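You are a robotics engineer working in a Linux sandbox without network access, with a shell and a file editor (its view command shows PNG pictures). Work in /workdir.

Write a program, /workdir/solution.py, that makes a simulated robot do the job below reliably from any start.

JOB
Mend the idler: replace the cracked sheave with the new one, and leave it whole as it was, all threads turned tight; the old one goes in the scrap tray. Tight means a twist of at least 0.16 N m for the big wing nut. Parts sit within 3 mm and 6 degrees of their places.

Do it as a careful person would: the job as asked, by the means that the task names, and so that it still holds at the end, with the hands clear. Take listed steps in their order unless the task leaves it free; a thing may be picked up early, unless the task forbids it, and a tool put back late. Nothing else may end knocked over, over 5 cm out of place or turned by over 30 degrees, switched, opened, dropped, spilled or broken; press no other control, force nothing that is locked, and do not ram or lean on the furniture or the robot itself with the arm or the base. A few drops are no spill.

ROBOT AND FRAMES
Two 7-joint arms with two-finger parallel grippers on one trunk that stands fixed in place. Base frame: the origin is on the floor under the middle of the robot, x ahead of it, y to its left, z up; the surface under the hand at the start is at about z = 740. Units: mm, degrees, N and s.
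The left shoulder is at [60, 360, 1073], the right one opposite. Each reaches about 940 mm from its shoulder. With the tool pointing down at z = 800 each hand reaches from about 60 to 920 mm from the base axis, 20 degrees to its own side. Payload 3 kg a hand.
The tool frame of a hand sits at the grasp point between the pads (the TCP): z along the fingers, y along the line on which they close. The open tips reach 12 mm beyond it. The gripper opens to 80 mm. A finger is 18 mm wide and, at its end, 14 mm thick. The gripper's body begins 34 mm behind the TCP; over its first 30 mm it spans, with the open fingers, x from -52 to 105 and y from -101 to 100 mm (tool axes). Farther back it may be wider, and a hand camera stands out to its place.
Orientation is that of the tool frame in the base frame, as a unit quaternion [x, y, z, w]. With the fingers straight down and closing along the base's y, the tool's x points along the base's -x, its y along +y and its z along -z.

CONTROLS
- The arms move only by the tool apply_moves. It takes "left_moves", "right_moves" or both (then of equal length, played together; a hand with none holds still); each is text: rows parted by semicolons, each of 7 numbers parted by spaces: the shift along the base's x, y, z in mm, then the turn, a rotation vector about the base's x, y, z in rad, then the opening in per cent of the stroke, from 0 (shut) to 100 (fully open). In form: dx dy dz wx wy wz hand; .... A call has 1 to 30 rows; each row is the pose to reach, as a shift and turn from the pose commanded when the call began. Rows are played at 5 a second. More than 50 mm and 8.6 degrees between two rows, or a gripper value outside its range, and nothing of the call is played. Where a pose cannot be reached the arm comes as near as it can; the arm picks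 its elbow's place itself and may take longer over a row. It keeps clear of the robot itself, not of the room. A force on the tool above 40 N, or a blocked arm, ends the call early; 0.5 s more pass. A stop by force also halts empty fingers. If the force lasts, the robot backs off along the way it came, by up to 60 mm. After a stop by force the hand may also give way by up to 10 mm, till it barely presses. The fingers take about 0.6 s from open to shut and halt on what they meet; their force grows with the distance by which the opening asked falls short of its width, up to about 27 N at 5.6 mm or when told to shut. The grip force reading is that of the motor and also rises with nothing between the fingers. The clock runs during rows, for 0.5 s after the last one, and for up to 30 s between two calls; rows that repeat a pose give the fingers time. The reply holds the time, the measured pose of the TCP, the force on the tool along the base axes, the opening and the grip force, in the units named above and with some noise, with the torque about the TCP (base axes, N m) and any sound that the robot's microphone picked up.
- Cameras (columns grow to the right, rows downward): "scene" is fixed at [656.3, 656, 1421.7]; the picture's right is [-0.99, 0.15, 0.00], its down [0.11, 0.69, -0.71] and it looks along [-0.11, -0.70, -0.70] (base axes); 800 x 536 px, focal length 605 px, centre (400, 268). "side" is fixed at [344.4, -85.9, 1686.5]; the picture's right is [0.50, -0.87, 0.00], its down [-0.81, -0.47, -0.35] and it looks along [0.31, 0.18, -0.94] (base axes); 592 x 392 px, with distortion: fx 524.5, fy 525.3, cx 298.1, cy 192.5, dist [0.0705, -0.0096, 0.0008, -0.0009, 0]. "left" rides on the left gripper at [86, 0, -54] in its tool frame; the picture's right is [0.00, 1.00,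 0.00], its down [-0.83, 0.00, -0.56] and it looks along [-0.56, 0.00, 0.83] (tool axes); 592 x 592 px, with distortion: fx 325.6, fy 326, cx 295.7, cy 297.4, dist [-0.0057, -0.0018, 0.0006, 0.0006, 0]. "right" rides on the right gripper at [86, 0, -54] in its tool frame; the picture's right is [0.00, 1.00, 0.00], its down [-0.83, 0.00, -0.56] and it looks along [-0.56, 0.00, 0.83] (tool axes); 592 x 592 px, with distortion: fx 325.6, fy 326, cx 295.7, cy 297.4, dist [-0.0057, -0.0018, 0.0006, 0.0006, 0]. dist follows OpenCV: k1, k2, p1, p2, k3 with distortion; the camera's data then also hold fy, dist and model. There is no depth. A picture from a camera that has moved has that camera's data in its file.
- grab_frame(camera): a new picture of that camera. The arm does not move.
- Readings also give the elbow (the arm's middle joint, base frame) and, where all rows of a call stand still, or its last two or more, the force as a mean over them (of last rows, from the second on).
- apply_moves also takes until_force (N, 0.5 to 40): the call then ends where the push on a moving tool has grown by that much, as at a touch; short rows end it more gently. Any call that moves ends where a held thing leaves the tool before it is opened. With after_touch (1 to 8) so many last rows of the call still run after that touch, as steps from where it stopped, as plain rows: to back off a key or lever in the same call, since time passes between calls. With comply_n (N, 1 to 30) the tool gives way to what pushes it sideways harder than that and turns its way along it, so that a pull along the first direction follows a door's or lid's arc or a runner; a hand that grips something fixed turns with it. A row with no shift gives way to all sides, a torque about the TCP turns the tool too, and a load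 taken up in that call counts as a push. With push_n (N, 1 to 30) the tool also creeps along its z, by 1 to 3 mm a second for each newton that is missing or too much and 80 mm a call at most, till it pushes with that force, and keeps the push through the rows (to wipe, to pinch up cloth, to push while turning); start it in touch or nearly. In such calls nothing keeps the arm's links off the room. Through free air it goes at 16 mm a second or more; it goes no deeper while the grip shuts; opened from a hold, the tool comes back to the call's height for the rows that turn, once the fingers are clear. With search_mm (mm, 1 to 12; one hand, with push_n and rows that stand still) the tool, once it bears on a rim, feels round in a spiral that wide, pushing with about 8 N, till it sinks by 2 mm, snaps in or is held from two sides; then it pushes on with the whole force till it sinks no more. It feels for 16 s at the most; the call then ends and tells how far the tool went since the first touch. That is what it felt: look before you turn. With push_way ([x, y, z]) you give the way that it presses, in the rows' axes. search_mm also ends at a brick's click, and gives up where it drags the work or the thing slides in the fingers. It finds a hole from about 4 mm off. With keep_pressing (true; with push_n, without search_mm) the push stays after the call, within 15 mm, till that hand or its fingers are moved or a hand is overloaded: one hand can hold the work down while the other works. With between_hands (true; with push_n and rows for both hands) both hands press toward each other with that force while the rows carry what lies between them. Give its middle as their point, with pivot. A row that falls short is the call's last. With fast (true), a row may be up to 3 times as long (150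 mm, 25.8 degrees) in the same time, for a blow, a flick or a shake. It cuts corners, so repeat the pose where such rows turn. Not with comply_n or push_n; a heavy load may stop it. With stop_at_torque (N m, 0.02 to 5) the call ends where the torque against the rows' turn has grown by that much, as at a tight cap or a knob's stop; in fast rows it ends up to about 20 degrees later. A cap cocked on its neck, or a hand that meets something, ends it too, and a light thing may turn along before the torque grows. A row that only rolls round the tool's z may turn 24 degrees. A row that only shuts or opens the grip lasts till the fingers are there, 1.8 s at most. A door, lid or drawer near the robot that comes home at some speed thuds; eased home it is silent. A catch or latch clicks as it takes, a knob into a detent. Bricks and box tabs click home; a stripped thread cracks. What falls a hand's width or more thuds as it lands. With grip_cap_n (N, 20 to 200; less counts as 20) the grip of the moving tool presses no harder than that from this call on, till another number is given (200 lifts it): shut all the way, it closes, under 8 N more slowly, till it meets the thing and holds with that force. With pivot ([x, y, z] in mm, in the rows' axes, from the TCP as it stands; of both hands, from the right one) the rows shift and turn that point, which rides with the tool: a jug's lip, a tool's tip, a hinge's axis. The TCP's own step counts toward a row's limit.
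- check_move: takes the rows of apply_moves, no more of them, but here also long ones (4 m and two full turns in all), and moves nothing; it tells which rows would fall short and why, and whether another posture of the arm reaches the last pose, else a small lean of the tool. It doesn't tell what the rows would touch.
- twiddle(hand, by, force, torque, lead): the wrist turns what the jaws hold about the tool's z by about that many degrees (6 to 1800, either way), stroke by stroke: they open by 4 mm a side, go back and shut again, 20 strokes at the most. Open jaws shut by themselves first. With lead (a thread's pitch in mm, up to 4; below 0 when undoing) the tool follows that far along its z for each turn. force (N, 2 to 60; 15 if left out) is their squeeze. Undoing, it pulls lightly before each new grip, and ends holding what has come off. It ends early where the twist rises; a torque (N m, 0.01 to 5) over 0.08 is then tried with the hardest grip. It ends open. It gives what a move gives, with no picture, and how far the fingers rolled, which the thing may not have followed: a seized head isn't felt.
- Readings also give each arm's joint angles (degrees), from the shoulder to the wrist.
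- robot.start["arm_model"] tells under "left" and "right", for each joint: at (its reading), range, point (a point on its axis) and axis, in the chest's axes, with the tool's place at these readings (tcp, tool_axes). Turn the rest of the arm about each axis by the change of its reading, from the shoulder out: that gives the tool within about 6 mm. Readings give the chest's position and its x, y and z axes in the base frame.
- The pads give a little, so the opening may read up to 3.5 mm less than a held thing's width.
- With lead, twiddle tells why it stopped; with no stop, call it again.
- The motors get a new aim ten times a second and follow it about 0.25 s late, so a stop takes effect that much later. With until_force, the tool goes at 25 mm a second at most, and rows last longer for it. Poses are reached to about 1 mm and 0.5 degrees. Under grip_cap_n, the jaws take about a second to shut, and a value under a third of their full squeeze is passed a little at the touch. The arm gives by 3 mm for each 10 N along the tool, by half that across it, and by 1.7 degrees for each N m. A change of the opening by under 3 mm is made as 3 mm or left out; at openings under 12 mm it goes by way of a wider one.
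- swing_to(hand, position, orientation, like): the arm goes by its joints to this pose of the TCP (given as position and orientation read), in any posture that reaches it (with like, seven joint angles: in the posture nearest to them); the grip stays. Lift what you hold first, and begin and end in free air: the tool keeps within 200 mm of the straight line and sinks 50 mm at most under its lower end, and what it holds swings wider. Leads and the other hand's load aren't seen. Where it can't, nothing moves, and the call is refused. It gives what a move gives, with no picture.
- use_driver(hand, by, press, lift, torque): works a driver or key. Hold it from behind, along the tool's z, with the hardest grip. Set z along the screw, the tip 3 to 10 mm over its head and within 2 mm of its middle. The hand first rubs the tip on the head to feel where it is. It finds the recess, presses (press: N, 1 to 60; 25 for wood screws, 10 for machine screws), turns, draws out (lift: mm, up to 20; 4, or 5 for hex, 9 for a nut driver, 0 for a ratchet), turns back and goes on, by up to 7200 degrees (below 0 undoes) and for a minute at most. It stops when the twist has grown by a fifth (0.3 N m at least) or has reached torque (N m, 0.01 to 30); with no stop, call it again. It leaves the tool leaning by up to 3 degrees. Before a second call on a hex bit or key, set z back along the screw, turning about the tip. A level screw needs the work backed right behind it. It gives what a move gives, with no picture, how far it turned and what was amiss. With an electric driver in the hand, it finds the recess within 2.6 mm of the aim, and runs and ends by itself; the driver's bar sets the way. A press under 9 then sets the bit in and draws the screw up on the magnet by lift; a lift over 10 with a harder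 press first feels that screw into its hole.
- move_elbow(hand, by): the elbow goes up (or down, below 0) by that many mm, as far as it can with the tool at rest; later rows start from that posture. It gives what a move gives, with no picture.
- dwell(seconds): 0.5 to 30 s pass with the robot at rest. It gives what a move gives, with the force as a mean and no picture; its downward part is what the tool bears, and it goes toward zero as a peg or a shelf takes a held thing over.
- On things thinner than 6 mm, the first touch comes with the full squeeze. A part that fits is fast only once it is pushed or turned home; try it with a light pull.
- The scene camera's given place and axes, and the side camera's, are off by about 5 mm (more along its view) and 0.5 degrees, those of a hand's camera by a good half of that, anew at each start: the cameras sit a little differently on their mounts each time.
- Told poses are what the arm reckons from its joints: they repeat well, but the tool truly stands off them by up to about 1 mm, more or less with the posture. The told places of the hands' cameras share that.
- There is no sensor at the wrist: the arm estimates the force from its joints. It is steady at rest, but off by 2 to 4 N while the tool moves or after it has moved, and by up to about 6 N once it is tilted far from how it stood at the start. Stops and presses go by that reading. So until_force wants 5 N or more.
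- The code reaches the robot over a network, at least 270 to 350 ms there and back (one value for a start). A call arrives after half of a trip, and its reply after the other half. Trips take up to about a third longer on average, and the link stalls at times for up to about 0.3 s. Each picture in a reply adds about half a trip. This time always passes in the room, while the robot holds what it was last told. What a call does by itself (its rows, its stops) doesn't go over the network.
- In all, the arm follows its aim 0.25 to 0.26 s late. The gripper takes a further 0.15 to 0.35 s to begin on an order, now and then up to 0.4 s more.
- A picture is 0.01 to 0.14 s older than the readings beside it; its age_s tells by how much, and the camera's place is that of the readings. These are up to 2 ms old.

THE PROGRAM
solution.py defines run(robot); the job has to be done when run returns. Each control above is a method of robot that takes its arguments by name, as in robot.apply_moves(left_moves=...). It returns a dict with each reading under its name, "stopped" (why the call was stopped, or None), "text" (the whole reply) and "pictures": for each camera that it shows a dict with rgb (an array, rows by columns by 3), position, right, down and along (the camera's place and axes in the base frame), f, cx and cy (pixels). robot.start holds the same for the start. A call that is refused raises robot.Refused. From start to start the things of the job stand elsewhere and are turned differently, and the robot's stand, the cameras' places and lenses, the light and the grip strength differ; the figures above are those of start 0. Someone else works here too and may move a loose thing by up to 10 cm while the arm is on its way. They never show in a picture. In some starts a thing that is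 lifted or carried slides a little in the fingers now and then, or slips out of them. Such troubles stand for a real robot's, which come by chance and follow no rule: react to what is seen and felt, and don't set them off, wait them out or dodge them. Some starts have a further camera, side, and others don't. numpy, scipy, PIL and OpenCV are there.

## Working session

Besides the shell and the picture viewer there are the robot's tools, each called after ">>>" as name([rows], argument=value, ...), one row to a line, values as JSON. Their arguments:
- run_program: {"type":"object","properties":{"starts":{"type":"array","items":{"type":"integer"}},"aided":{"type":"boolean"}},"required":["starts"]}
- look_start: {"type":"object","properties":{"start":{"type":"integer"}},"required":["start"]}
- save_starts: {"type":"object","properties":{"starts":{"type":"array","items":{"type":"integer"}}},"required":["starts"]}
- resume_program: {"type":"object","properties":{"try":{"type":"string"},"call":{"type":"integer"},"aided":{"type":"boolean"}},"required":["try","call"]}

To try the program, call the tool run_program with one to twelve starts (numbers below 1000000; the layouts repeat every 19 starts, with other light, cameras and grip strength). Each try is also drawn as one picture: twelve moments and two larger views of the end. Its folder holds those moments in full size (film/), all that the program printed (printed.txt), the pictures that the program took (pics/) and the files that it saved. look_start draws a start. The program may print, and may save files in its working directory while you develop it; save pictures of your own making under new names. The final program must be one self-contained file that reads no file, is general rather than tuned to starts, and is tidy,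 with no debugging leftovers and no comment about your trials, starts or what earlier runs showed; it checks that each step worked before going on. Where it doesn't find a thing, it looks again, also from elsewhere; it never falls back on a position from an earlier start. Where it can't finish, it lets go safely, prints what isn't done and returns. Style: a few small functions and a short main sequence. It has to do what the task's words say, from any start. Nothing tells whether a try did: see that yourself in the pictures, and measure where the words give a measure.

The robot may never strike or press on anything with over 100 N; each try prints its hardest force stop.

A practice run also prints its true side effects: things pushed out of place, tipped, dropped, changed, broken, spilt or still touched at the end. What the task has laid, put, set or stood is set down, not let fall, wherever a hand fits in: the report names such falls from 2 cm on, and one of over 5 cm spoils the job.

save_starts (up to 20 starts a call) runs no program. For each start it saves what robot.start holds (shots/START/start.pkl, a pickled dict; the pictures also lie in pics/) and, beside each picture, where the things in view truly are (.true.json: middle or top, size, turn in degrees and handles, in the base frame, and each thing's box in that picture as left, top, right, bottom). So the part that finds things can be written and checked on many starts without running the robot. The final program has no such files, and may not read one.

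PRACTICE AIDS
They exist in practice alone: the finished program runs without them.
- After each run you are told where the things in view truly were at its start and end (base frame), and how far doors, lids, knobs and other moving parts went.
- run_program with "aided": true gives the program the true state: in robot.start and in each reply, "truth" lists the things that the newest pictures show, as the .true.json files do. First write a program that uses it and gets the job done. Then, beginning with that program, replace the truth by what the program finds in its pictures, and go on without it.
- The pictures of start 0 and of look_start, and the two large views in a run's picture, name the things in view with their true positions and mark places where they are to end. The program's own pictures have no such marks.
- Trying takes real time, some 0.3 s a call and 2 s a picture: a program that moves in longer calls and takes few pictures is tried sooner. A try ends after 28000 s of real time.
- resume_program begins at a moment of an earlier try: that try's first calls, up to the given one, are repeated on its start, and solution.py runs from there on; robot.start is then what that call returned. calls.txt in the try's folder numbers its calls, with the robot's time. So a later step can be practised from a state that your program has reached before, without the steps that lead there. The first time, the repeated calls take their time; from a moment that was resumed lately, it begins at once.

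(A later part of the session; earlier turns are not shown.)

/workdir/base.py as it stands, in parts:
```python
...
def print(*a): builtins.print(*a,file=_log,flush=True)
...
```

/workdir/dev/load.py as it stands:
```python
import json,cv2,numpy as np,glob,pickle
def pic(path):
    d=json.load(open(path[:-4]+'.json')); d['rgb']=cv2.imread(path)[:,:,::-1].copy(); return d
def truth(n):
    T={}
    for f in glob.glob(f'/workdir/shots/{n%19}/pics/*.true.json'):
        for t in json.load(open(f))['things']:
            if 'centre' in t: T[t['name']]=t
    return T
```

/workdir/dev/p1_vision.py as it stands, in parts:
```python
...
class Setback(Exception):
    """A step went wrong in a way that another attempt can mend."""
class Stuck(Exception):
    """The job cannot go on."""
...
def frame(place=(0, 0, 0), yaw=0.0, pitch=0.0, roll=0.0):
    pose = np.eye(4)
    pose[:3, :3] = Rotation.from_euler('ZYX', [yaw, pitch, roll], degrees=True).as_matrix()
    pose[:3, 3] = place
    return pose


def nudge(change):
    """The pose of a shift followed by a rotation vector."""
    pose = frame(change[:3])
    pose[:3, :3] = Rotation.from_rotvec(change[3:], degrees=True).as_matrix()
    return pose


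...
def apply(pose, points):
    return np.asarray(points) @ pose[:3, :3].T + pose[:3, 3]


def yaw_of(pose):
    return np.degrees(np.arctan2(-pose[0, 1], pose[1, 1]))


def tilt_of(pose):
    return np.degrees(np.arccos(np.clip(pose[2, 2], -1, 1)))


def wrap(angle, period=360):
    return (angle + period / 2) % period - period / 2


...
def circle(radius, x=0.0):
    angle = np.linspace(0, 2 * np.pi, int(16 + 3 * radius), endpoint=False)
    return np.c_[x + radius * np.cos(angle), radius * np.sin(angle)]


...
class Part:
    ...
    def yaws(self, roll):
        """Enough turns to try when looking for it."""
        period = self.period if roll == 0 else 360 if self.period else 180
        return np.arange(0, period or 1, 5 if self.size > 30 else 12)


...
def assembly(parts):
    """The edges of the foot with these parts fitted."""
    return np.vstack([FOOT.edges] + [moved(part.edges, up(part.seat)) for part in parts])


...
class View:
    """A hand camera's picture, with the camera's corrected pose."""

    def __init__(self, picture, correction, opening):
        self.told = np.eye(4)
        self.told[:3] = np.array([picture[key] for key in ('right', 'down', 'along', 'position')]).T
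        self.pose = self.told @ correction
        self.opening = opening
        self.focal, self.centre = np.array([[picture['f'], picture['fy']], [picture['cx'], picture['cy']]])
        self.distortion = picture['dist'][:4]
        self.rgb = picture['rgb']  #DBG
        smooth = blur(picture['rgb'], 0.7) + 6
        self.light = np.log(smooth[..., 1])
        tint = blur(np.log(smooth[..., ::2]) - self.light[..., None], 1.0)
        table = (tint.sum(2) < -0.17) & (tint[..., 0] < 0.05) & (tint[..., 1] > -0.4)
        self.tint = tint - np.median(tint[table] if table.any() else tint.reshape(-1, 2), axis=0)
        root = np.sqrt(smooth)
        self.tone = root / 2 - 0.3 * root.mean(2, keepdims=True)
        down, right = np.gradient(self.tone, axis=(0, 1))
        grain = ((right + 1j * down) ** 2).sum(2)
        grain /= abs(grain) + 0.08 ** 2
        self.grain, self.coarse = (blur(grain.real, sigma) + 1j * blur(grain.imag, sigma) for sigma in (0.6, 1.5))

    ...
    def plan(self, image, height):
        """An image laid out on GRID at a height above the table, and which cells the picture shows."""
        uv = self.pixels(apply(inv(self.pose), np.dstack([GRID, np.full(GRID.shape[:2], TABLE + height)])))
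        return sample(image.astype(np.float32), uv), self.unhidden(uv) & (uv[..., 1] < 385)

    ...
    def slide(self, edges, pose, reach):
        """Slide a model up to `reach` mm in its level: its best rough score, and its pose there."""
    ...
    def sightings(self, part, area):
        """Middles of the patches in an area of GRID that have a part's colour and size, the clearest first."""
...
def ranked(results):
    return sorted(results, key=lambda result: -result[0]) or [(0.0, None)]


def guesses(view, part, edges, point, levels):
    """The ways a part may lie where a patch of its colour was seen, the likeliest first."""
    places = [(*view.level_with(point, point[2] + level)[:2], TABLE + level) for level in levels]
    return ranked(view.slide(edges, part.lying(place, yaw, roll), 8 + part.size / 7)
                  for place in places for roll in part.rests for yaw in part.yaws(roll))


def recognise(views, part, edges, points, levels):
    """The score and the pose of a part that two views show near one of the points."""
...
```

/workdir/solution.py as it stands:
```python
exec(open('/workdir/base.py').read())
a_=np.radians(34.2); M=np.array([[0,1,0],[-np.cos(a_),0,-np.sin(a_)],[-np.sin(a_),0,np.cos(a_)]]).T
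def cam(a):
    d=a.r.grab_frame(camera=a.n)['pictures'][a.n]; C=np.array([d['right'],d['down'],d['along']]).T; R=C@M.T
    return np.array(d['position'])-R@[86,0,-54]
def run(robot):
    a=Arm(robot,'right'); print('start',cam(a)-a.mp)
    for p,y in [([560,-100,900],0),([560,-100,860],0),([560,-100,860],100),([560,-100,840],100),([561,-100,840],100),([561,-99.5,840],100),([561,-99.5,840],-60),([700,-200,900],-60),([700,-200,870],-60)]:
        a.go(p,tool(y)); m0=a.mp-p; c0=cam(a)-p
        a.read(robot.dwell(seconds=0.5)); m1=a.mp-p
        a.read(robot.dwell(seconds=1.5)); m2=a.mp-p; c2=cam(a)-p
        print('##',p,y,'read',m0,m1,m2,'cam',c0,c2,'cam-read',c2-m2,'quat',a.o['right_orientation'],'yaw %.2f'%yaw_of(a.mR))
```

```bash
cd /workdir; cat > dev/p2_motion.py <<'E'


# ---------------------------------------------------------------- the arms

CLEAR = 862.0  # TCP height at which a carried part passes over everything
REACH = 775.0  # from the shoulder, level
HAND_TO_TOOL = frame(pitch=180)
CAMERA_IN_HAND = frame((-86, 0, 54), pitch=180 - 34.2) @ frame(yaw=90)


def turn_between(start, end):
    """The rotation vector from one hand pose to another that keeps within the wrist's range."""
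    turn = Rotation.from_matrix(end[:3, :3] @ start[:3, :3].T).as_rotvec(degrees=True)
    swing = yaw_of(end) - yaw_of(start)
    return turn * (1 - 360 / norm(turn)) if abs(swing) > 90 and turn[2] * swing < 0 else turn


def path(start, end, pace, twist):
    """Poses from start to end, at most `pace` mm and `twist` degrees apart."""
    shift, turn = (end - start)[:3, 3], turn_between(start, end)
    count = int(max(norm(shift) / pace, norm(turn) / twist) + 0.999) or 1
    parts = np.arange(1, count + 1) / count
    return [frame(start[:3, 3] + part * shift) @ nudge(np.r_[0, 0, 0, part * turn]) @ frame(-start[:3, 3]) @ start
            for part in parts]


def at_height(pose, z):
    return up(z - pose[2, 3]) @ pose


class Arm:
    def __init__(self, robot, side):
        self.robot, self.side = robot, side
        self.sign = 1 if side == 'left' else -1
        self.shoulder = np.array([60, 360 * self.sign])
        self.sweep = np.array([-90, 90]) - 20 * self.sign  # yaws for work on the stud
        self.yaws = np.array([-115, 115]) - 35 * self.sign  # yaws the wrist can take
        self.correction = np.eye(4)
        self.read(robot.start)
        self.pose, self.opening = self.measured, 80

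    def read(self, reply):
        self.measured = frame(reply[self.side + '_position'])
        self.measured[:3, :3] = Rotation.from_quat(reply[self.side + '_orientation']).as_matrix()
        self.measured = self.measured @ HAND_TO_TOOL
        self.width = reply[self.side + '_gripper_width']
        self.torque = reply[self.side + '_moment'][2]
        self.force = reply[self.side + '_contact_force']  #DBG

    def go(self, *stops, pace=40, twist=8, **limits):
        """Pass through hand poses and jaw openings. Returns False if one of the limits ended the move."""
        rows, pose = [], self.pose
        for stop in stops:
            if np.isscalar(stop):
                self.opening, stop = stop, pose
            rows += [(step, self.opening) for step in path(pose, stop, pace, twist)]
            pose = stop
        for first in range(0, len(rows), 30):
            batch = rows[first:first + 30]
            text = ';'.join(' '.join('%.5f' % value for value in (
                *(step - self.pose)[:3, 3], *np.radians(turn_between(self.pose, step)), opening / 0.8))
                for step, opening in batch)
            reply = self.robot.apply_moves(**{self.side + '_moves': text}, **limits)
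            self.read(reply)
            self.pose = batch[-1][0]
            log('  go', self.side[0], 't%.0f' % reply['time_s'], show(self.pose), '->', show(self.measured), 'w', self.width, 'F', self.force, 'Mz', self.torque, limits or '', reply['stopped'] or '', *extras(reply))  #DBG
            if reply['stopped'] or 'push_n' in limits:
                self.pose = self.measured
            if reply['stopped']:
                if 'left the tool' in reply['stopped'] or not limits:
                    raise Setback(reply['stopped'])
                return False
        return True

    def travel(self, goal, *then, height=CLEAR):
        """Rise clear of things, cross to above the goal, and come down to it."""
        start, cruise = self.pose, max(height, min(self.pose[2, 3], goal[2, 3]))
        rise = [at_height(start, cruise)] if start[2, 3] < cruise - 3 else []
        cross = [at_height(goal, cruise)] if goal[2, 3] < cruise - 3 else []
        self.go(*rise, *cross, goal, *then)
        if norm((self.measured - self.pose)[:3, 3]) > 6:
            self.pose = self.measured
            raise Setback('the %s hand fell short' % self.side)

    def lower(self, goal, force=6):
        """Feel the way to a pose; returns how far above it the hand stopped."""
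        self.go(goal, pace=4, until_force=force)
        return self.pose[2, 3] - goal[2, 3]

    def look(self):
        reply = self.robot.grab_frame(camera=self.side)
        view = View(reply['pictures'][self.side], self.correction, self.width)
        self.pose = view.told @ inv(CAMERA_IN_HAND)
        note_picture(self, reply, view)  #DBG
        return view

    def distance(self, points):
        return norm(np.asarray(points)[..., :2] - self.shoulder, axis=-1)

    def within_reach(self, pose):
        offset = pose[:2, 3] - self.shoulder
        return frame((*(offset * min(REACH / norm(offset) - 1, 0)), 0)) @ pose

    def swept(self, yaw):
        """Of a yaw and its opposite, the one that lies in the sweep."""
        return self.sweep.mean() + wrap(yaw - self.sweep.mean(), 180)

    def withdraw(self):
        self.travel(frame((480, 430 * self.sign, 1040)), 80)


def intrusion(hand, opening, points):
    """How deep the worst of the points lies in the hand and its camera; below zero, the gap to them."""
    local = apply(inv(hand), points)
    local[:, 1] = abs(local[:, 1])
    half = opening / 2
    boxes = np.array([[(-9, half, -12), (9, half + 15, 99)], [(-11, half, 8), (11, half + 26, 99)],
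                      [(-26, -1e3, 34), (26, 101, 200)], [(-105, -1e3, 37), (52, 30, 200)]])
    return np.minimum(local - boxes[:, :1], boxes[:, 1:] - local).min(2).max()
E
cat > dev/p3_bench.py <<'E'


# ---------------------------------------------------------------- the bench

class Bench:
    """What is known of the table: where it is bare, where the leaflet stands and where the parts are."""

    def __init__(self, robot):
        self.arms = Arm(robot, 'left'), Arm(robot, 'right')
        self.busy = None
        self.bare = np.zeros(GRID.shape[:2], bool)
        self.area = self.leaflet = None
        self.poses = {}
        self.stack = [OLD, SPACER, GUARD, NUT]

    @property
    def stud(self):
        return self.poses[FOOT][:3, 3]

    def middle(self, part):
        return apply(self.poses[part], part.middle)

    def edges(self, part):
        return assembly([p for p in self.stack if p not in (SPACER, NUT)]) if part is FOOT else part.edges

    def take(self, arm):
        """Make this the working arm, with the other one out of its way."""
        if self.busy not in (None, arm):
            self.busy.withdraw()
        self.busy = arm
        return arm

    def arm_for(self, *points):
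        """The arm that reaches all the points best, or else the one nearest to the first."""
        arm = min(self.arms, key=lambda arm: arm.distance(points).max())
        if arm.distance(points).max() > REACH:
            arm = min(self.arms, key=lambda arm: arm.distance(points[0]))
        return self.take(arm)

    def look(self, arm):
        view = arm.look()
        tint, shown = view.plan(view.tint, 0)
        self.bare[shown] = (norm(tint, axis=2) < 0.11)[shown]
        return view

    def look_at(self, arm, point, yaw=0, aside=0, height=CLEAR):
        """A picture of a point from nearly straight above."""
        pose = arm.within_reach(frame((*point[:2], height), yaw) @ frame((25, aside, 0)))
        while intrusion(pose, 80, self.leaflet) > -12:
            pose = frame((-5, 0, 0)) @ pose
        arm.travel(pose)
        return self.look(arm)

    def survey(self, x=560, y=230):
        """Pictures of the whole table; the first ones also map it."""
        views, bare = [], np.zeros_like(self.bare)
        for arm in sorted(self.arms, key=lambda arm: arm is not self.busy):
            self.take(arm).travel(frame((x, y * arm.sign, 1040)), 80)
            views.append(self.look(arm))
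            bare |= self.bare & views[-1].plan(views[-1].light, 0)[1]
        self.bare |= bare
        if self.area is None:
            self.area = cv2.morphologyEx(np.uint8(~bare), cv2.MORPH_OPEN, np.ones((51, 101))) == 0
            back = np.array([GRID[column, k][-1] for k, column in enumerate(self.area.T)
                             if k % 5 == 0 and (column & bare[:, k]).any()])
            self.leaflet = np.array([(x + 0.45 * h, y, TABLE + h) for x, y in back[back[:, 0] > 750]
                                     for h in range(0, 290, 10)])
        return views

    def obstacles(self, part):
        """Points on everything that the hand has to miss when it handles a part."""
        outline = apply(self.poses[part], part.edges[:, 0])[:, :2]
        clutter = GRID[self.area & ~self.bare][::3]
        clutter = clutter[norm(clutter[:, None] - outline[::4], axis=2).min(1) > 7]
        posts = [(x + dx, dy, z) for x, top in ((0, 76), (50, 66)) for z in range(top, 18, -6) for dx, dy in circle(5)[::4]
                 if x or part not in self.stack]
        others = [apply(pose, thing.edges[:, 0]) for thing, pose in self.poses.items() if thing is not part]
        return np.vstack([np.c_[clutter, np.full(len(clutter), TABLE + 10)], apply(self.poses[FOOT], posts),
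                          self.leaflet, *others])

    def free_spot(self, arms):
        """A bare place near the idler, with room for the hand, that these arms reach."""
        bare = np.uint8(self.bare & self.area)
        for part, pose in self.poses.items():
            cells = np.int32((apply(pose, part.edges[:, 0])[:, :2] - GRID[0, 0]) / CELL)
            cv2.fillConvexPoly(bare, cv2.convexHull(cells[:, ::-1].copy()), 0)
        room = cv2.distanceTransform(cv2.medianBlur(bare, 3), cv2.DIST_L2, 5) * CELL
        away = norm(GRID - self.middle(FOOT)[:2], axis=2)
        usable = (room > 45) & (away > 150) & (GRID[..., 0] < self.leaflet[:, 0].min() - 100)
        for arm in arms:
            usable &= arm.distance(GRID) < REACH - 10
        if not usable.any():
            raise Stuck('there is no free place on the table')
        return np.r_[GRID[usable][np.argmax((np.minimum(room, 75) - 0.15 * away)[usable])], TABLE]


# ---------------------------------------------------------------- finding things

SURE = {FOOT: 0.38, TRAY: 0.55, OLD: 0.45, NEW: 0.5, SPACER: 0.45, GUARD: 0.45, NUT: 0.3}


def hints(bench, part):
    """Places to look for a part: where it was, then what overviews from several places show."""
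    if part in bench.poses:
        yield bench.middle(part)
    for x, y in ((560, 230), (640, 130), (500, 330)):
        seen = ranked(guesses(view, part, bench.edges(part), point, (0,))[0]
                      for view in bench.survey(x, y) for point in view.sightings(part, bench.area)[:6])
        tried = []
        for score, pose in seen:
            if score > 0 and len(tried) < 3 and all(norm(apply(pose, part.middle) - old) > 40 for old in tried):
                tried.append(apply(pose, part.middle))
                log('  hint', part.name, '%.2f' % score, show(pose))  #DBG
                yield tried[-1]


def find(bench, part, *goal):
    """Find a part by two close pictures, taken by the arm that suits it and its goal. Returns the pictures."""
    for hint in hints(bench, part):
        arm = bench.arm_for(hint, *goal)
        views = [bench.look_at(arm, hint, aside=side, height=890) for side in (-40, 40)]
        near = bench.area & (norm(GRID - hint[:2], axis=2) < 130)
        points = [hint[:3]] + views[0].sightings(part, near)[:1 if part.size > 60 else 4]
        levels = (-5, 0, 5) if part is FOOT else (0,) if part is TRAY else (0, 16)
        score, pose = recognise(views, part, bench.edges(part), points, levels)
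        log('find', part.name, '%.2f' % score, show(pose), truth_of(part, pose))  #DBG
        if score > SURE[part]:
            bench.poses[part] = pose
            return views
    raise Stuck('the %s cannot be found' % part.name)


def place_idler(bench, views, **camera):
    """Measure the foot, which stands flat on the table, and with it all that is fitted."""
    start = frame((*bench.stud[:2], TABLE), yaw_of(bench.poses[FOOT]))
    score, pose = fit(views, bench.edges(FOOT), start, (3, 3, 0, 0, 0, 3), **camera)
    log('idler', '%.2f' % score, show(pose), truth_of(FOOT, pose))  #DBG
    if score < 0.25:
        raise Setback('the idler is not where it was')
    for part in bench.stack:
        if part in bench.poses:
            bench.poses[part] = pose @ inv(bench.poses[FOOT]) @ bench.poses[part]
    bench.poses[FOOT] = pose


def calibrate(bench, arm):
    """Learn how the arm's camera truly sits by viewing the idler from all round."""
    views = [bench.look_at(bench.take(arm), bench.stud, height=900)]
    near = bench.area & (norm(GRID - bench.stud[:2], axis=2) < 130)
    edges, points = bench.edges(FOOT), [bench.middle(FOOT)] + views[0].sightings(FOOT, near)[:1]
    tries = ranked(guess for point in points for guess in guesses(views[0], FOOT, edges, point, (-5, 0, 5)))[:8]
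    score, pose = ranked(fit(views, edges, pose, (5, 5, 5, 0, 0, 5), reaches=(10, 6, 4, 2)) for _, pose in tries)[0]
    log('calibrate', arm.side, '%.2f' % score, show(pose))  #DBG
    if score < SURE[FOOT]:
        find(bench, FOOT)
        raise Setback('the idler is not where it was')
    bench.poses[FOOT] = pose
    for yaw in (None, 70, -50, -110):
        if yaw is not None:
            views.append(bench.look_at(arm, bench.stud, yaw * arm.sign))
        camera = (2.5, 2.5, 5, 0.2, 0.2, 0.2)
        try:
            place_idler(bench, views, camera_play=camera, reaches=(14, 9, 6, 4, 2.5, 1.5, 1.5))
        finally:
            pass
        arm.correction = inv(views[0].told) @ views[0].pose
    log('correction', arm.side, arm.correction[:3, 3], Rotation.from_matrix(arm.correction[:3, :3]).as_rotvec(degrees=True))  #DBG
    return True


def on_stud(bench, views, part):
    """The score and the pose of a part on the stud, at whatever height."""
    poses = [bench.poses[FOOT] @ frame((0, 0, z), yaw) for z in np.arange(part.seat, 70, 2) for yaw in part.yaws(0)]
    tries = ranked((sum(view.slide(part.edges, pose, 0.5)[0] for view in views), pose) for pose in poses)[:4]
    play = (0.5, 0.5, 2, 2, 2, 5 if part.period else 0)
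    return ranked(fit(views, part.edges, pose, play, reaches=(4, 2.5, 1.5)) for _, pose in tries)[0]


def locate(bench, part, *goal):
    """Find a part, on the stud or loose, and make the arm that suits it the working one."""
    if part in bench.stack or part in bench.poses and norm((bench.middle(part) - bench.stud)[:2]) < 40:
        views = find(bench, FOOT, *goal)
        place_idler(bench, views)
        score, pose = on_stud(bench, views, part)
        log('on stud', part.name, '%.2f' % score, show(inv(bench.poses[FOOT]) @ pose))  #DBG
        if score > SURE[part]:
            bench.poses[part] = pose
            bench.stack += [] if part in bench.stack else [part]
            return
        bench.poses.setdefault(part, pose)
        bench.stack = [other for other in bench.stack if other is not part]
    find(bench, part, *goal)


def in_hand(view, arm, part, held):
    """The pose of a part in the hand, which may have slid since it was `held`."""
    spin = 3 if part.period else 0
    score, pose = fit([view], part.edges, arm.pose @ held, (1, 0.5, 0.3, 0.7, 0.7, spin))
    slid = ranked(view.slide(part.edges, arm.pose @ frame((0, 0, z), pitch=pitch) @ held, 6)
                  for z in range(-10, 5, 2) for pitch in range(-30, 31, 10))[:4]
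    other = ranked(fit([view], part.edges, guess, (3, 1, 3, 4, 8, spin)) for _, guess in slid)[0]
    log('in hand', part.name, '%.2f' % score, show(inv(arm.pose) @ pose), '| free %.2f' % other[0], show(inv(arm.pose) @ other[1]), '| was', show(held), truth_of(part, pose))  #DBG
    if other[0] > score + 0.05:
        score, pose = other
    return inv(arm.pose) @ pose if score > 0.7 * SURE[part] else None
E
cat > dev/p4_task.py <<'E'


# ---------------------------------------------------------------- handling

def opening_for(part):
    return min(part.width + 18, 80)


def grip_on(bench, arm, part, pose, liked=0):
    """The hand pose for holding an upright part that best misses other things, near the yaw that is liked."""
    pose = pose if tilt_of(pose) > 6 else frame(pose[:3, 3], yaw_of(pose))
    spins = (0, 180) if part.period else np.arange(0, 360, 10) - yaw_of(pose)
    grips = [pose @ frame((part.middle[0], 0, part.grip), spin) for spin in spins]
    points = bench.obstacles(part)
    points = points[norm(points - pose[:3, 3], axis=1) < 220]

    def cost(grip):
        return max(intrusion(grip, opening_for(part), points), -4) + abs(yaw_of(grip) - liked) / 50

    grip = min((grip for grip in grips if arm.yaws[0] <= yaw_of(grip) <= arm.yaws[1]), key=cost)
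    log('grip', part.name, show(grip), 'intrusion %.1f' % intrusion(grip, opening_for(part), points))  #DBG
    return grip


def close_on(arm, part, grip):
    """Come down round a part from just above it and shut the jaws."""
    arm.go(grip @ up(24))
    arm.lower(grip, 8)
    arm.go(0)
    if abs(arm.width - part.width) > 3:
        raise Setback('the jaws missed the %s' % part.name)


def pick(bench, arm, part, liked=0):
    """Grip a located part and lift it clear. Returns its pose in the hand."""
    grip = grip_on(bench, arm, part, bench.poses[part], liked)
    arm.travel(grip @ up(45), opening_for(part))
    play = (2, 2, 0, 0, 0, 3 if part.period else 0)
    score, pose = fit([bench.look(arm)], part.edges, bench.poses[part], play)
    log('pick', part.name, '%.2f' % score, show(pose), truth_of(part, pose))  #DBG
    if score < 0.7 * SURE[part]:
        raise Setback('the %s is not where it was' % part.name)
    grip = pose @ inv(bench.poses[part]) @ grip
    bench.poses[part] = pose
    close_on(arm, part, grip)
    held = frame((-part.middle[0], 0, -part.grip))
    held = held if (inv(grip) @ pose)[0, 0] > 0 or not part.period else frame(yaw=180) @ held
    if part in bench.stack:
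        arm.go(at_height(arm.pose, CLEAR), pace=12)
        bench.stack.remove(part)
    else:
        arm.go(up(20) @ arm.pose, at_height(arm.pose, CLEAR), pace=20)
    return held


def set_down(bench, arm, part, held, place, yaw):
    """Stand a held part with its middle on a place, let go and rise."""
    goal = frame(place, yaw) @ up(part.grip)
    bench.poses[part] = goal @ held
    arm.travel(up(25) @ goal)
    if abs(arm.width - part.width) > 4:
        raise Setback('the %s slipped' % part.name)
    arm.lower(up(-3) @ goal)
    arm.go(opening_for(part), arm.pose, at_height(arm.pose, CLEAR))


def park(bench, arm, part, held, yaw=0, arms=None):
    set_down(bench, arm, part, held, bench.free_spot(arms or [arm]), yaw)


def seat_yaw(bench, arm, part, held):
    """The hand's yaw for fitting a held part."""
    if part is NUT:
        return arm.sweep[1]
    if part is GUARD:
        return wrap(yaw_of(bench.poses[FOOT]) - yaw_of(held))
    return yaw_of(grip_on(bench, arm, part, bench.poses[FOOT] @ up(part.seat)))


def insert(bench, arm, part, held):
    """Bring a held part down the stud and let go."""
    yaw = seat_yaw(bench, arm, part, held)
    if not arm.yaws[0] < yaw < arm.yaws[1]:
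        return park(bench, arm, part, held, np.clip(yaw, *arm.yaws))
    bench.poses[part] = bench.poses[FOOT] @ up(part.seat)
    view = bench.look_at(arm, bench.stud, yaw)
    try:
        place_idler(bench, [view])
    except Setback:
        park(bench, arm, part, held)
        find(bench, FOOT)
        return None
    for hover in (True, False):
        slid = in_hand(view, arm, part, held)
        if slid is None or tilt_of(slid) > 12:
            return park(bench, arm, part, held)
        held = slid
        spin = yaw_of(bench.poses[FOOT]) if part is GUARD else yaw + yaw_of(held)
        goal = frame(bench.stud, spin) @ up(68 if part is NUT else part.seat) @ inv(held)
        above = frame(bench.stud, spin) @ up(82) @ inv(held)
        if hover:
            arm.go(above)
            view = arm.look()
    arm.go(above)
    if not feel_home(arm, goal):
        arm.go(at_height(arm.pose, CLEAR), pace=12)
        return park(bench, arm, part, held)
    if part is NUT:
        start_thread(arm)
    arm.go(opening_for(part), arm.pose, at_height(arm.pose, CLEAR))
    return None


def feel_home(arm, goal):
    """Lower a part over the stud; where it catches, feel round for the way."""
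    for _ in range(3):
        if arm.lower(at_height(arm.pose, goal[2, 3] - 2)) < 5:
            return True
        arm.go(*[arm.pose] * 2, push_n=8, search_mm=2.5)
    return arm.pose[2, 3] - goal[2, 3] < 3


# ---------------------------------------------------------------- the wing nut

PITCH = 1.25
NUT_OPENING = 54
TIGHT = 0.5  # N m as read, which includes the wrist's own friction


def screwed(pose, yaw):
    """The hand pose that follows the thread to another yaw."""
    return frame(pose[:3, 3] + [0, 0, PITCH * (yaw - yaw_of(pose)) / 360], yaw)


def regrip(arm, yaw):
    """Let go of the nut, swing to a yaw and grip it again."""
    back = frame(arm.pose[:3, 3], yaw)
    arm.go(NUT_OPENING, back, back, 0, twist=22.5)
    if abs(arm.width - NUT.width) > 3:
        raise Setback('the jaws missed the wing nut')


def thread_holds(arm):
    """Try the gripped nut with a light pull."""
    start, level = arm.pose, arm.measured[2, 3]
    arm.go(up(3.5) @ start, 0, pace=2)
    rise = arm.measured[2, 3] - level
    arm.go(start)
    return rise < 1.8


def grip_nut(bench):
    """Grip the nut where it sits on the stud; returns the arm."""
    arm, pose = bench.busy, bench.poses[NUT]
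    grip = frame((*bench.stud[:2], pose[2, 3] + NUT.grip), arm.swept(yaw_of(pose)))
    arm.travel(grip @ up(40), NUT_OPENING)
    place_idler(bench, [bench.look(arm)])
    close_on(arm, NUT, frame((*bench.stud[:2], grip[2, 3]), yaw_of(grip)))
    return arm


def unscrew(bench):
    locate(bench, NUT)
    if NUT not in bench.stack:
        return True
    arm = grip_nut(bench)
    top = TABLE + 68.5 + NUT.grip
    for _ in range(22):
        goal = screwed(arm.pose, arm.sweep[1])
        arm.go(at_height(goal, min(goal[2, 3], top)), twist=22.5)
        if arm.pose[2, 3] > top - 2.2 and not thread_holds(arm):
            arm.go(at_height(arm.pose, CLEAR), pace=12)
            bench.stack.remove(NUT)
            park(bench, arm, NUT, up(-NUT.grip), 35)
            return True
        regrip(arm, arm.sweep[0])
    raise Setback('the wing nut does not come off')


def start_thread(arm):
    """Turn the nut, pressing lightly, until the thread has caught it."""
    for _ in range(4):
        arm.go(up(-0.9) @ screwed(arm.pose, arm.sweep[0]), twist=22.5)
        arm.go(up(0.9) @ arm.pose)
        if thread_holds(arm):
            return
        regrip(arm, arm.sweep[1])


def tighten(bench):
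    """Run the nut down by quick strokes, then turn it slowly until the twist rises."""
    locate(bench, NUT)
    if NUT not in bench.stack:
        put_on(bench, NUT)
        return False
    arm = grip_nut(bench)
    home, end = TABLE + NUT.seat + NUT.grip, arm.sweep[0]
    while arm.pose[2, 3] > home + 1.8 and arm.go(screwed(arm.pose, end), twist=22.5, stop_at_torque=0.45):
        regrip(arm, arm.sweep[1])
    creep = 0
    while arm.pose[2, 3] > home - 2.5:
        if yaw_of(arm.pose) < end + 1:
            regrip(arm, yaw_of(arm.pose) + 180)
        goal = screwed(arm.pose, yaw_of(arm.pose) - 1 if creep else max(yaw_of(arm.pose) - 45, end))
        limit = {} if creep else {'stop_at_torque': 0.3}
        creep = max(creep - 1, 0) if arm.go(goal, 0, 0, twist=3, **limit) else 10
        if arm.torque > TIGHT:
            arm.go(NUT_OPENING, arm.pose, at_height(arm.pose, CLEAR))
            locate(bench, NUT)
            return NUT in bench.stack and seated(bench, NUT)
    raise Setback('the wing nut does not tighten')


# ---------------------------------------------------------------- the steps

def seated(bench, part):
    pose = inv(bench.poses[FOOT]) @ bench.poses[part]
    return abs(pose[2, 3] - part.seat) < 2.5 and (part is not GUARD or abs(yaw_of(pose)) < 4)


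def upright(bench, part):
    return tilt_of(bench.poses[part]) < 45


def take_off(bench, part):
    """Get a part off the idler and on to the table."""
    if part not in bench.stack and norm((bench.middle(part) - bench.middle(FOOT))[:2]) > 145:
        return True
    locate(bench, part)
    arm = bench.busy
    if not upright(bench, part):
        return right_up(bench, arm, part)
    yaw = arm.swept(yaw_of(bench.poses[FOOT])) if part is GUARD else 0
    park(bench, arm, part, pick(bench, arm, part, yaw), yaw)
    return True


def right_up(bench, arm, part):
    raise Stuck('the %s lies on its side' % part.name)


def scrap(bench):
    """Put the cracked sheave in the tray, by way of the table if no arm reaches both."""
    find(bench, TRAY)
    tray = bench.poses[TRAY]
    locate(bench, OLD, tray[:3, 3])
    if (abs(apply(inv(tray), bench.middle(OLD))) < (45, 35, 34)).all():
        return True
    arm = bench.busy
    if not upright(bench, OLD):
        return right_up(bench, arm, OLD)
    held = pick(bench, arm, OLD)
    if arm.distance(tray[:3, 3]) > REACH + 20:
        park(bench, arm, OLD, held, arms=bench.arms)
    else:
        place = arm.within_reach(tray @ up(4))[:3, 3]
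        set_down(bench, arm, OLD, held, place, wrap(yaw_of(tray) + 90, 180))
    return False


def put_on(bench, part):
    """Fit a part, by way of the table if no arm reaches both it and the stud."""
    locate(bench, part, bench.stud)
    if part in bench.stack and (part is NUT or seated(bench, part)):
        return True
    arm = bench.busy
    if not upright(bench, part):
        return right_up(bench, arm, part)
    liked = 0
    if part is GUARD:
        liked = wrap(arm.swept(yaw_of(bench.poses[FOOT])) - yaw_of(bench.poses[FOOT]) + yaw_of(bench.poses[part]))
    held = pick(bench, arm, part, liked)
    if arm.distance(bench.stud) > REACH:
        park(bench, arm, part, held, arms=bench.arms)
    else:
        insert(bench, arm, part, held)
    return False


def get_bearings(bench):
    find(bench, FOOT)
    return True


def let_go(bench):
    """Open the working hand and lift it; whatever it still holds is first lowered on to a support."""
    arm = bench.busy
    if arm.opening == 0 and arm.width > 3 and arm.pose[2, 3] > CLEAR - 30:
        arm.travel(frame(bench.free_spot([arm]), 0) @ up(45))
        arm.lower(at_height(arm.pose, TABLE + 12))
    arm.go(min(max(arm.width + 18, arm.opening, 40), 80), arm.pose, at_height(arm.pose, max(arm.pose[2, 3], CLEAR)))


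def achieve(bench, what, step, *arguments):
    """Repeat a step until it finds its goal reached."""
    for _ in range(9):
        log('==', what)  #DBG
        try:
            if step(bench, *arguments):
                return
        except Setback as setback:
            print('%s: %s; trying again' % (what, setback))
            log('SETBACK', setback)  #DBG
            let_go(bench)
    raise Stuck('too many attempts')


def run(robot):
    bench = Bench(robot)
    steps = [('find the idler', get_bearings)]
    steps += [('set up the %s camera' % arm.side, calibrate, arm) for arm in bench.arms]
    steps += [('unscrew the wing nut', unscrew)]
    steps += [('take off the ' + part.name, take_off, part) for part in (NUT, GUARD, SPACER)]
    steps += [('scrap the cracked sheave', scrap)]
    steps += [('fit the ' + part.name, put_on, part) for part in (NEW, SPACER, GUARD, NUT)]
    steps += [('tighten the wing nut', tighten), ('check the scrap tray', scrap)]
    try:
        while steps:
            achieve(bench, *steps[0])
            steps.pop(0)
        print('The idler is mended.')
    except (Stuck, Setback, robot.Refused) as trouble:
        print('Stopped, as %s. Not done: %s.' % (trouble, ', '.join(step[0] for step in steps)))
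        let_go(bench)
    bench.busy.withdraw()
E
cat > dev/dbg.py <<'E'


import builtins, pickle, time, traceback  #DBG
np.set_printoptions(precision=2, suppress=True, linewidth=250)
_log = open('log.txt', 'w'); _truth = {}; _shots = []
def log(*a): builtins.print(*a, file=_log, flush=True)
def show(p):
    if p is None: return 'None'
    return '[%.1f %.1f %.1f y%.1f t%.1f,%.1f]' % (*p[:3, 3], yaw_of(p), *np.degrees(np.arcsin(np.clip(p[:2, 2], -1, 1)))) + ('DOWN' if p[2, 2] < 0 else '')
def extras(reply): return [l for l in reply['text'].split('\n') if not l.startswith(('left', 'right', 'chest', 'time_s', 'stopped')) and l.strip()]
_names = {'idler': 'idler foot', 'new sheave': 'sheave', 'spacer': 'idler spacer', 'cable guard': 'yellow cable guard', 'wing nut': 'big wing nut'}
def note_picture(arm, reply, view):
    _truth.update({t['name']: t for t in reply.get('truth', []) or [] if 'centre' in t})
    _shots.append(dict(side=arm.side, told=view.told, correction=arm.correction, width=arm.width, truth=dict(_truth)))
    log('  pic', len(_shots) - 1, arm.side[0], show(arm.pose))
    pickle.dump(_shots, open('shots.pkl', 'wb'))
def truth_of(part, pose):
    t = _truth.get(_names.get(part.name, part.name))
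    if t is None or pose is None: return ''
    return 'err %s tyaw %s ttilt %s' % (apply(pose, {'idler': (22, 0, 38), 'scrap tray': (0, 0, 15)}.get(part.name, part.middle)) - t['centre'], t['yaw'], t['tilt'])
E
cat > dev/build.py <<'E'
import sys
final='final' in sys.argv
src=[open(f'/workdir/dev/{n}.py').read() for n in ('p1_vision','p2_motion','p3_bench','p4_task')]
if final: text=''.join(l for l in ''.join(src).splitlines(True) if '#DBG' not in l)
else: text=src[0]+open('/workdir/dev/dbg.py').read()+''.join(src[1:])
extra=[a for a in sys.argv[1:] if a.endswith('.py')]
for e in extra: text+=open(e).read()
open('/workdir/solution.py','w').write(text); compile(text,'solution.py','exec'); print(len(text.splitlines()),'lines')
E
python3 dev/build.py; cd v; python3 - <<'E'
import sys; sys.path[:0]=['/workdir/dev','/workdir']
from solution import *
from load import *
print(CAMERA_IN_HAND, HAND_TO_TOOL@CAMERA_IN_HAND)
p=pic('/workdir/shots/0/pics/000_left.png'); v=View(p,np.eye(4),80); print(show(v.told@inv(CAMERA_IN_HAND)))
a=frame((1,2,3),-70); b=frame((50,2,3),150,10)
print([show(x) for x in path(a,b,40,30)], turn_between(a,frame(yaw=110)), turn_between(frame(yaw=110),a))
E
```

```text
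997 lines
[[ -0.     0.83   0.56 -86.  ]
 [  1.     0.     0.     0.  ]
 [ -0.     0.56  -0.83  54.  ]
 [  0.     0.     0.     1.  ]] [[  0.    -0.83  -0.56  86.  ]
 [  1.     0.     0.     0.  ]
 [  0.    -0.56   0.83 -54.  ]
 [  0.     0.     0.     1.  ]]
[570.5 254.4 1086.7 y0.0 t-0.0,0.0]
['[7.1 2.0 3.0 y-42.6 t1.5,2.0]', '[13.2 2.0 3.0 y-15.2 t1.9,4.5]', '[19.4 2.0 3.0 y12.3 t1.1,6.9]', '[25.5 2.0 3.0 y40.0 t-0.7,8.7]', '[31.6 2.0 3.0 y67.7 t-3.1,9.4]', '[37.8 2.0 3.0 y95.2 t-5.6,8.9]', '[43.9 2.0 3.0 y122.6 t-7.6,7.3]', '[50.0 2.0 3.0 y150.0 t-8.6,5.0]'] [  0.   0. 180.] [  -0.   -0. -180.]
```

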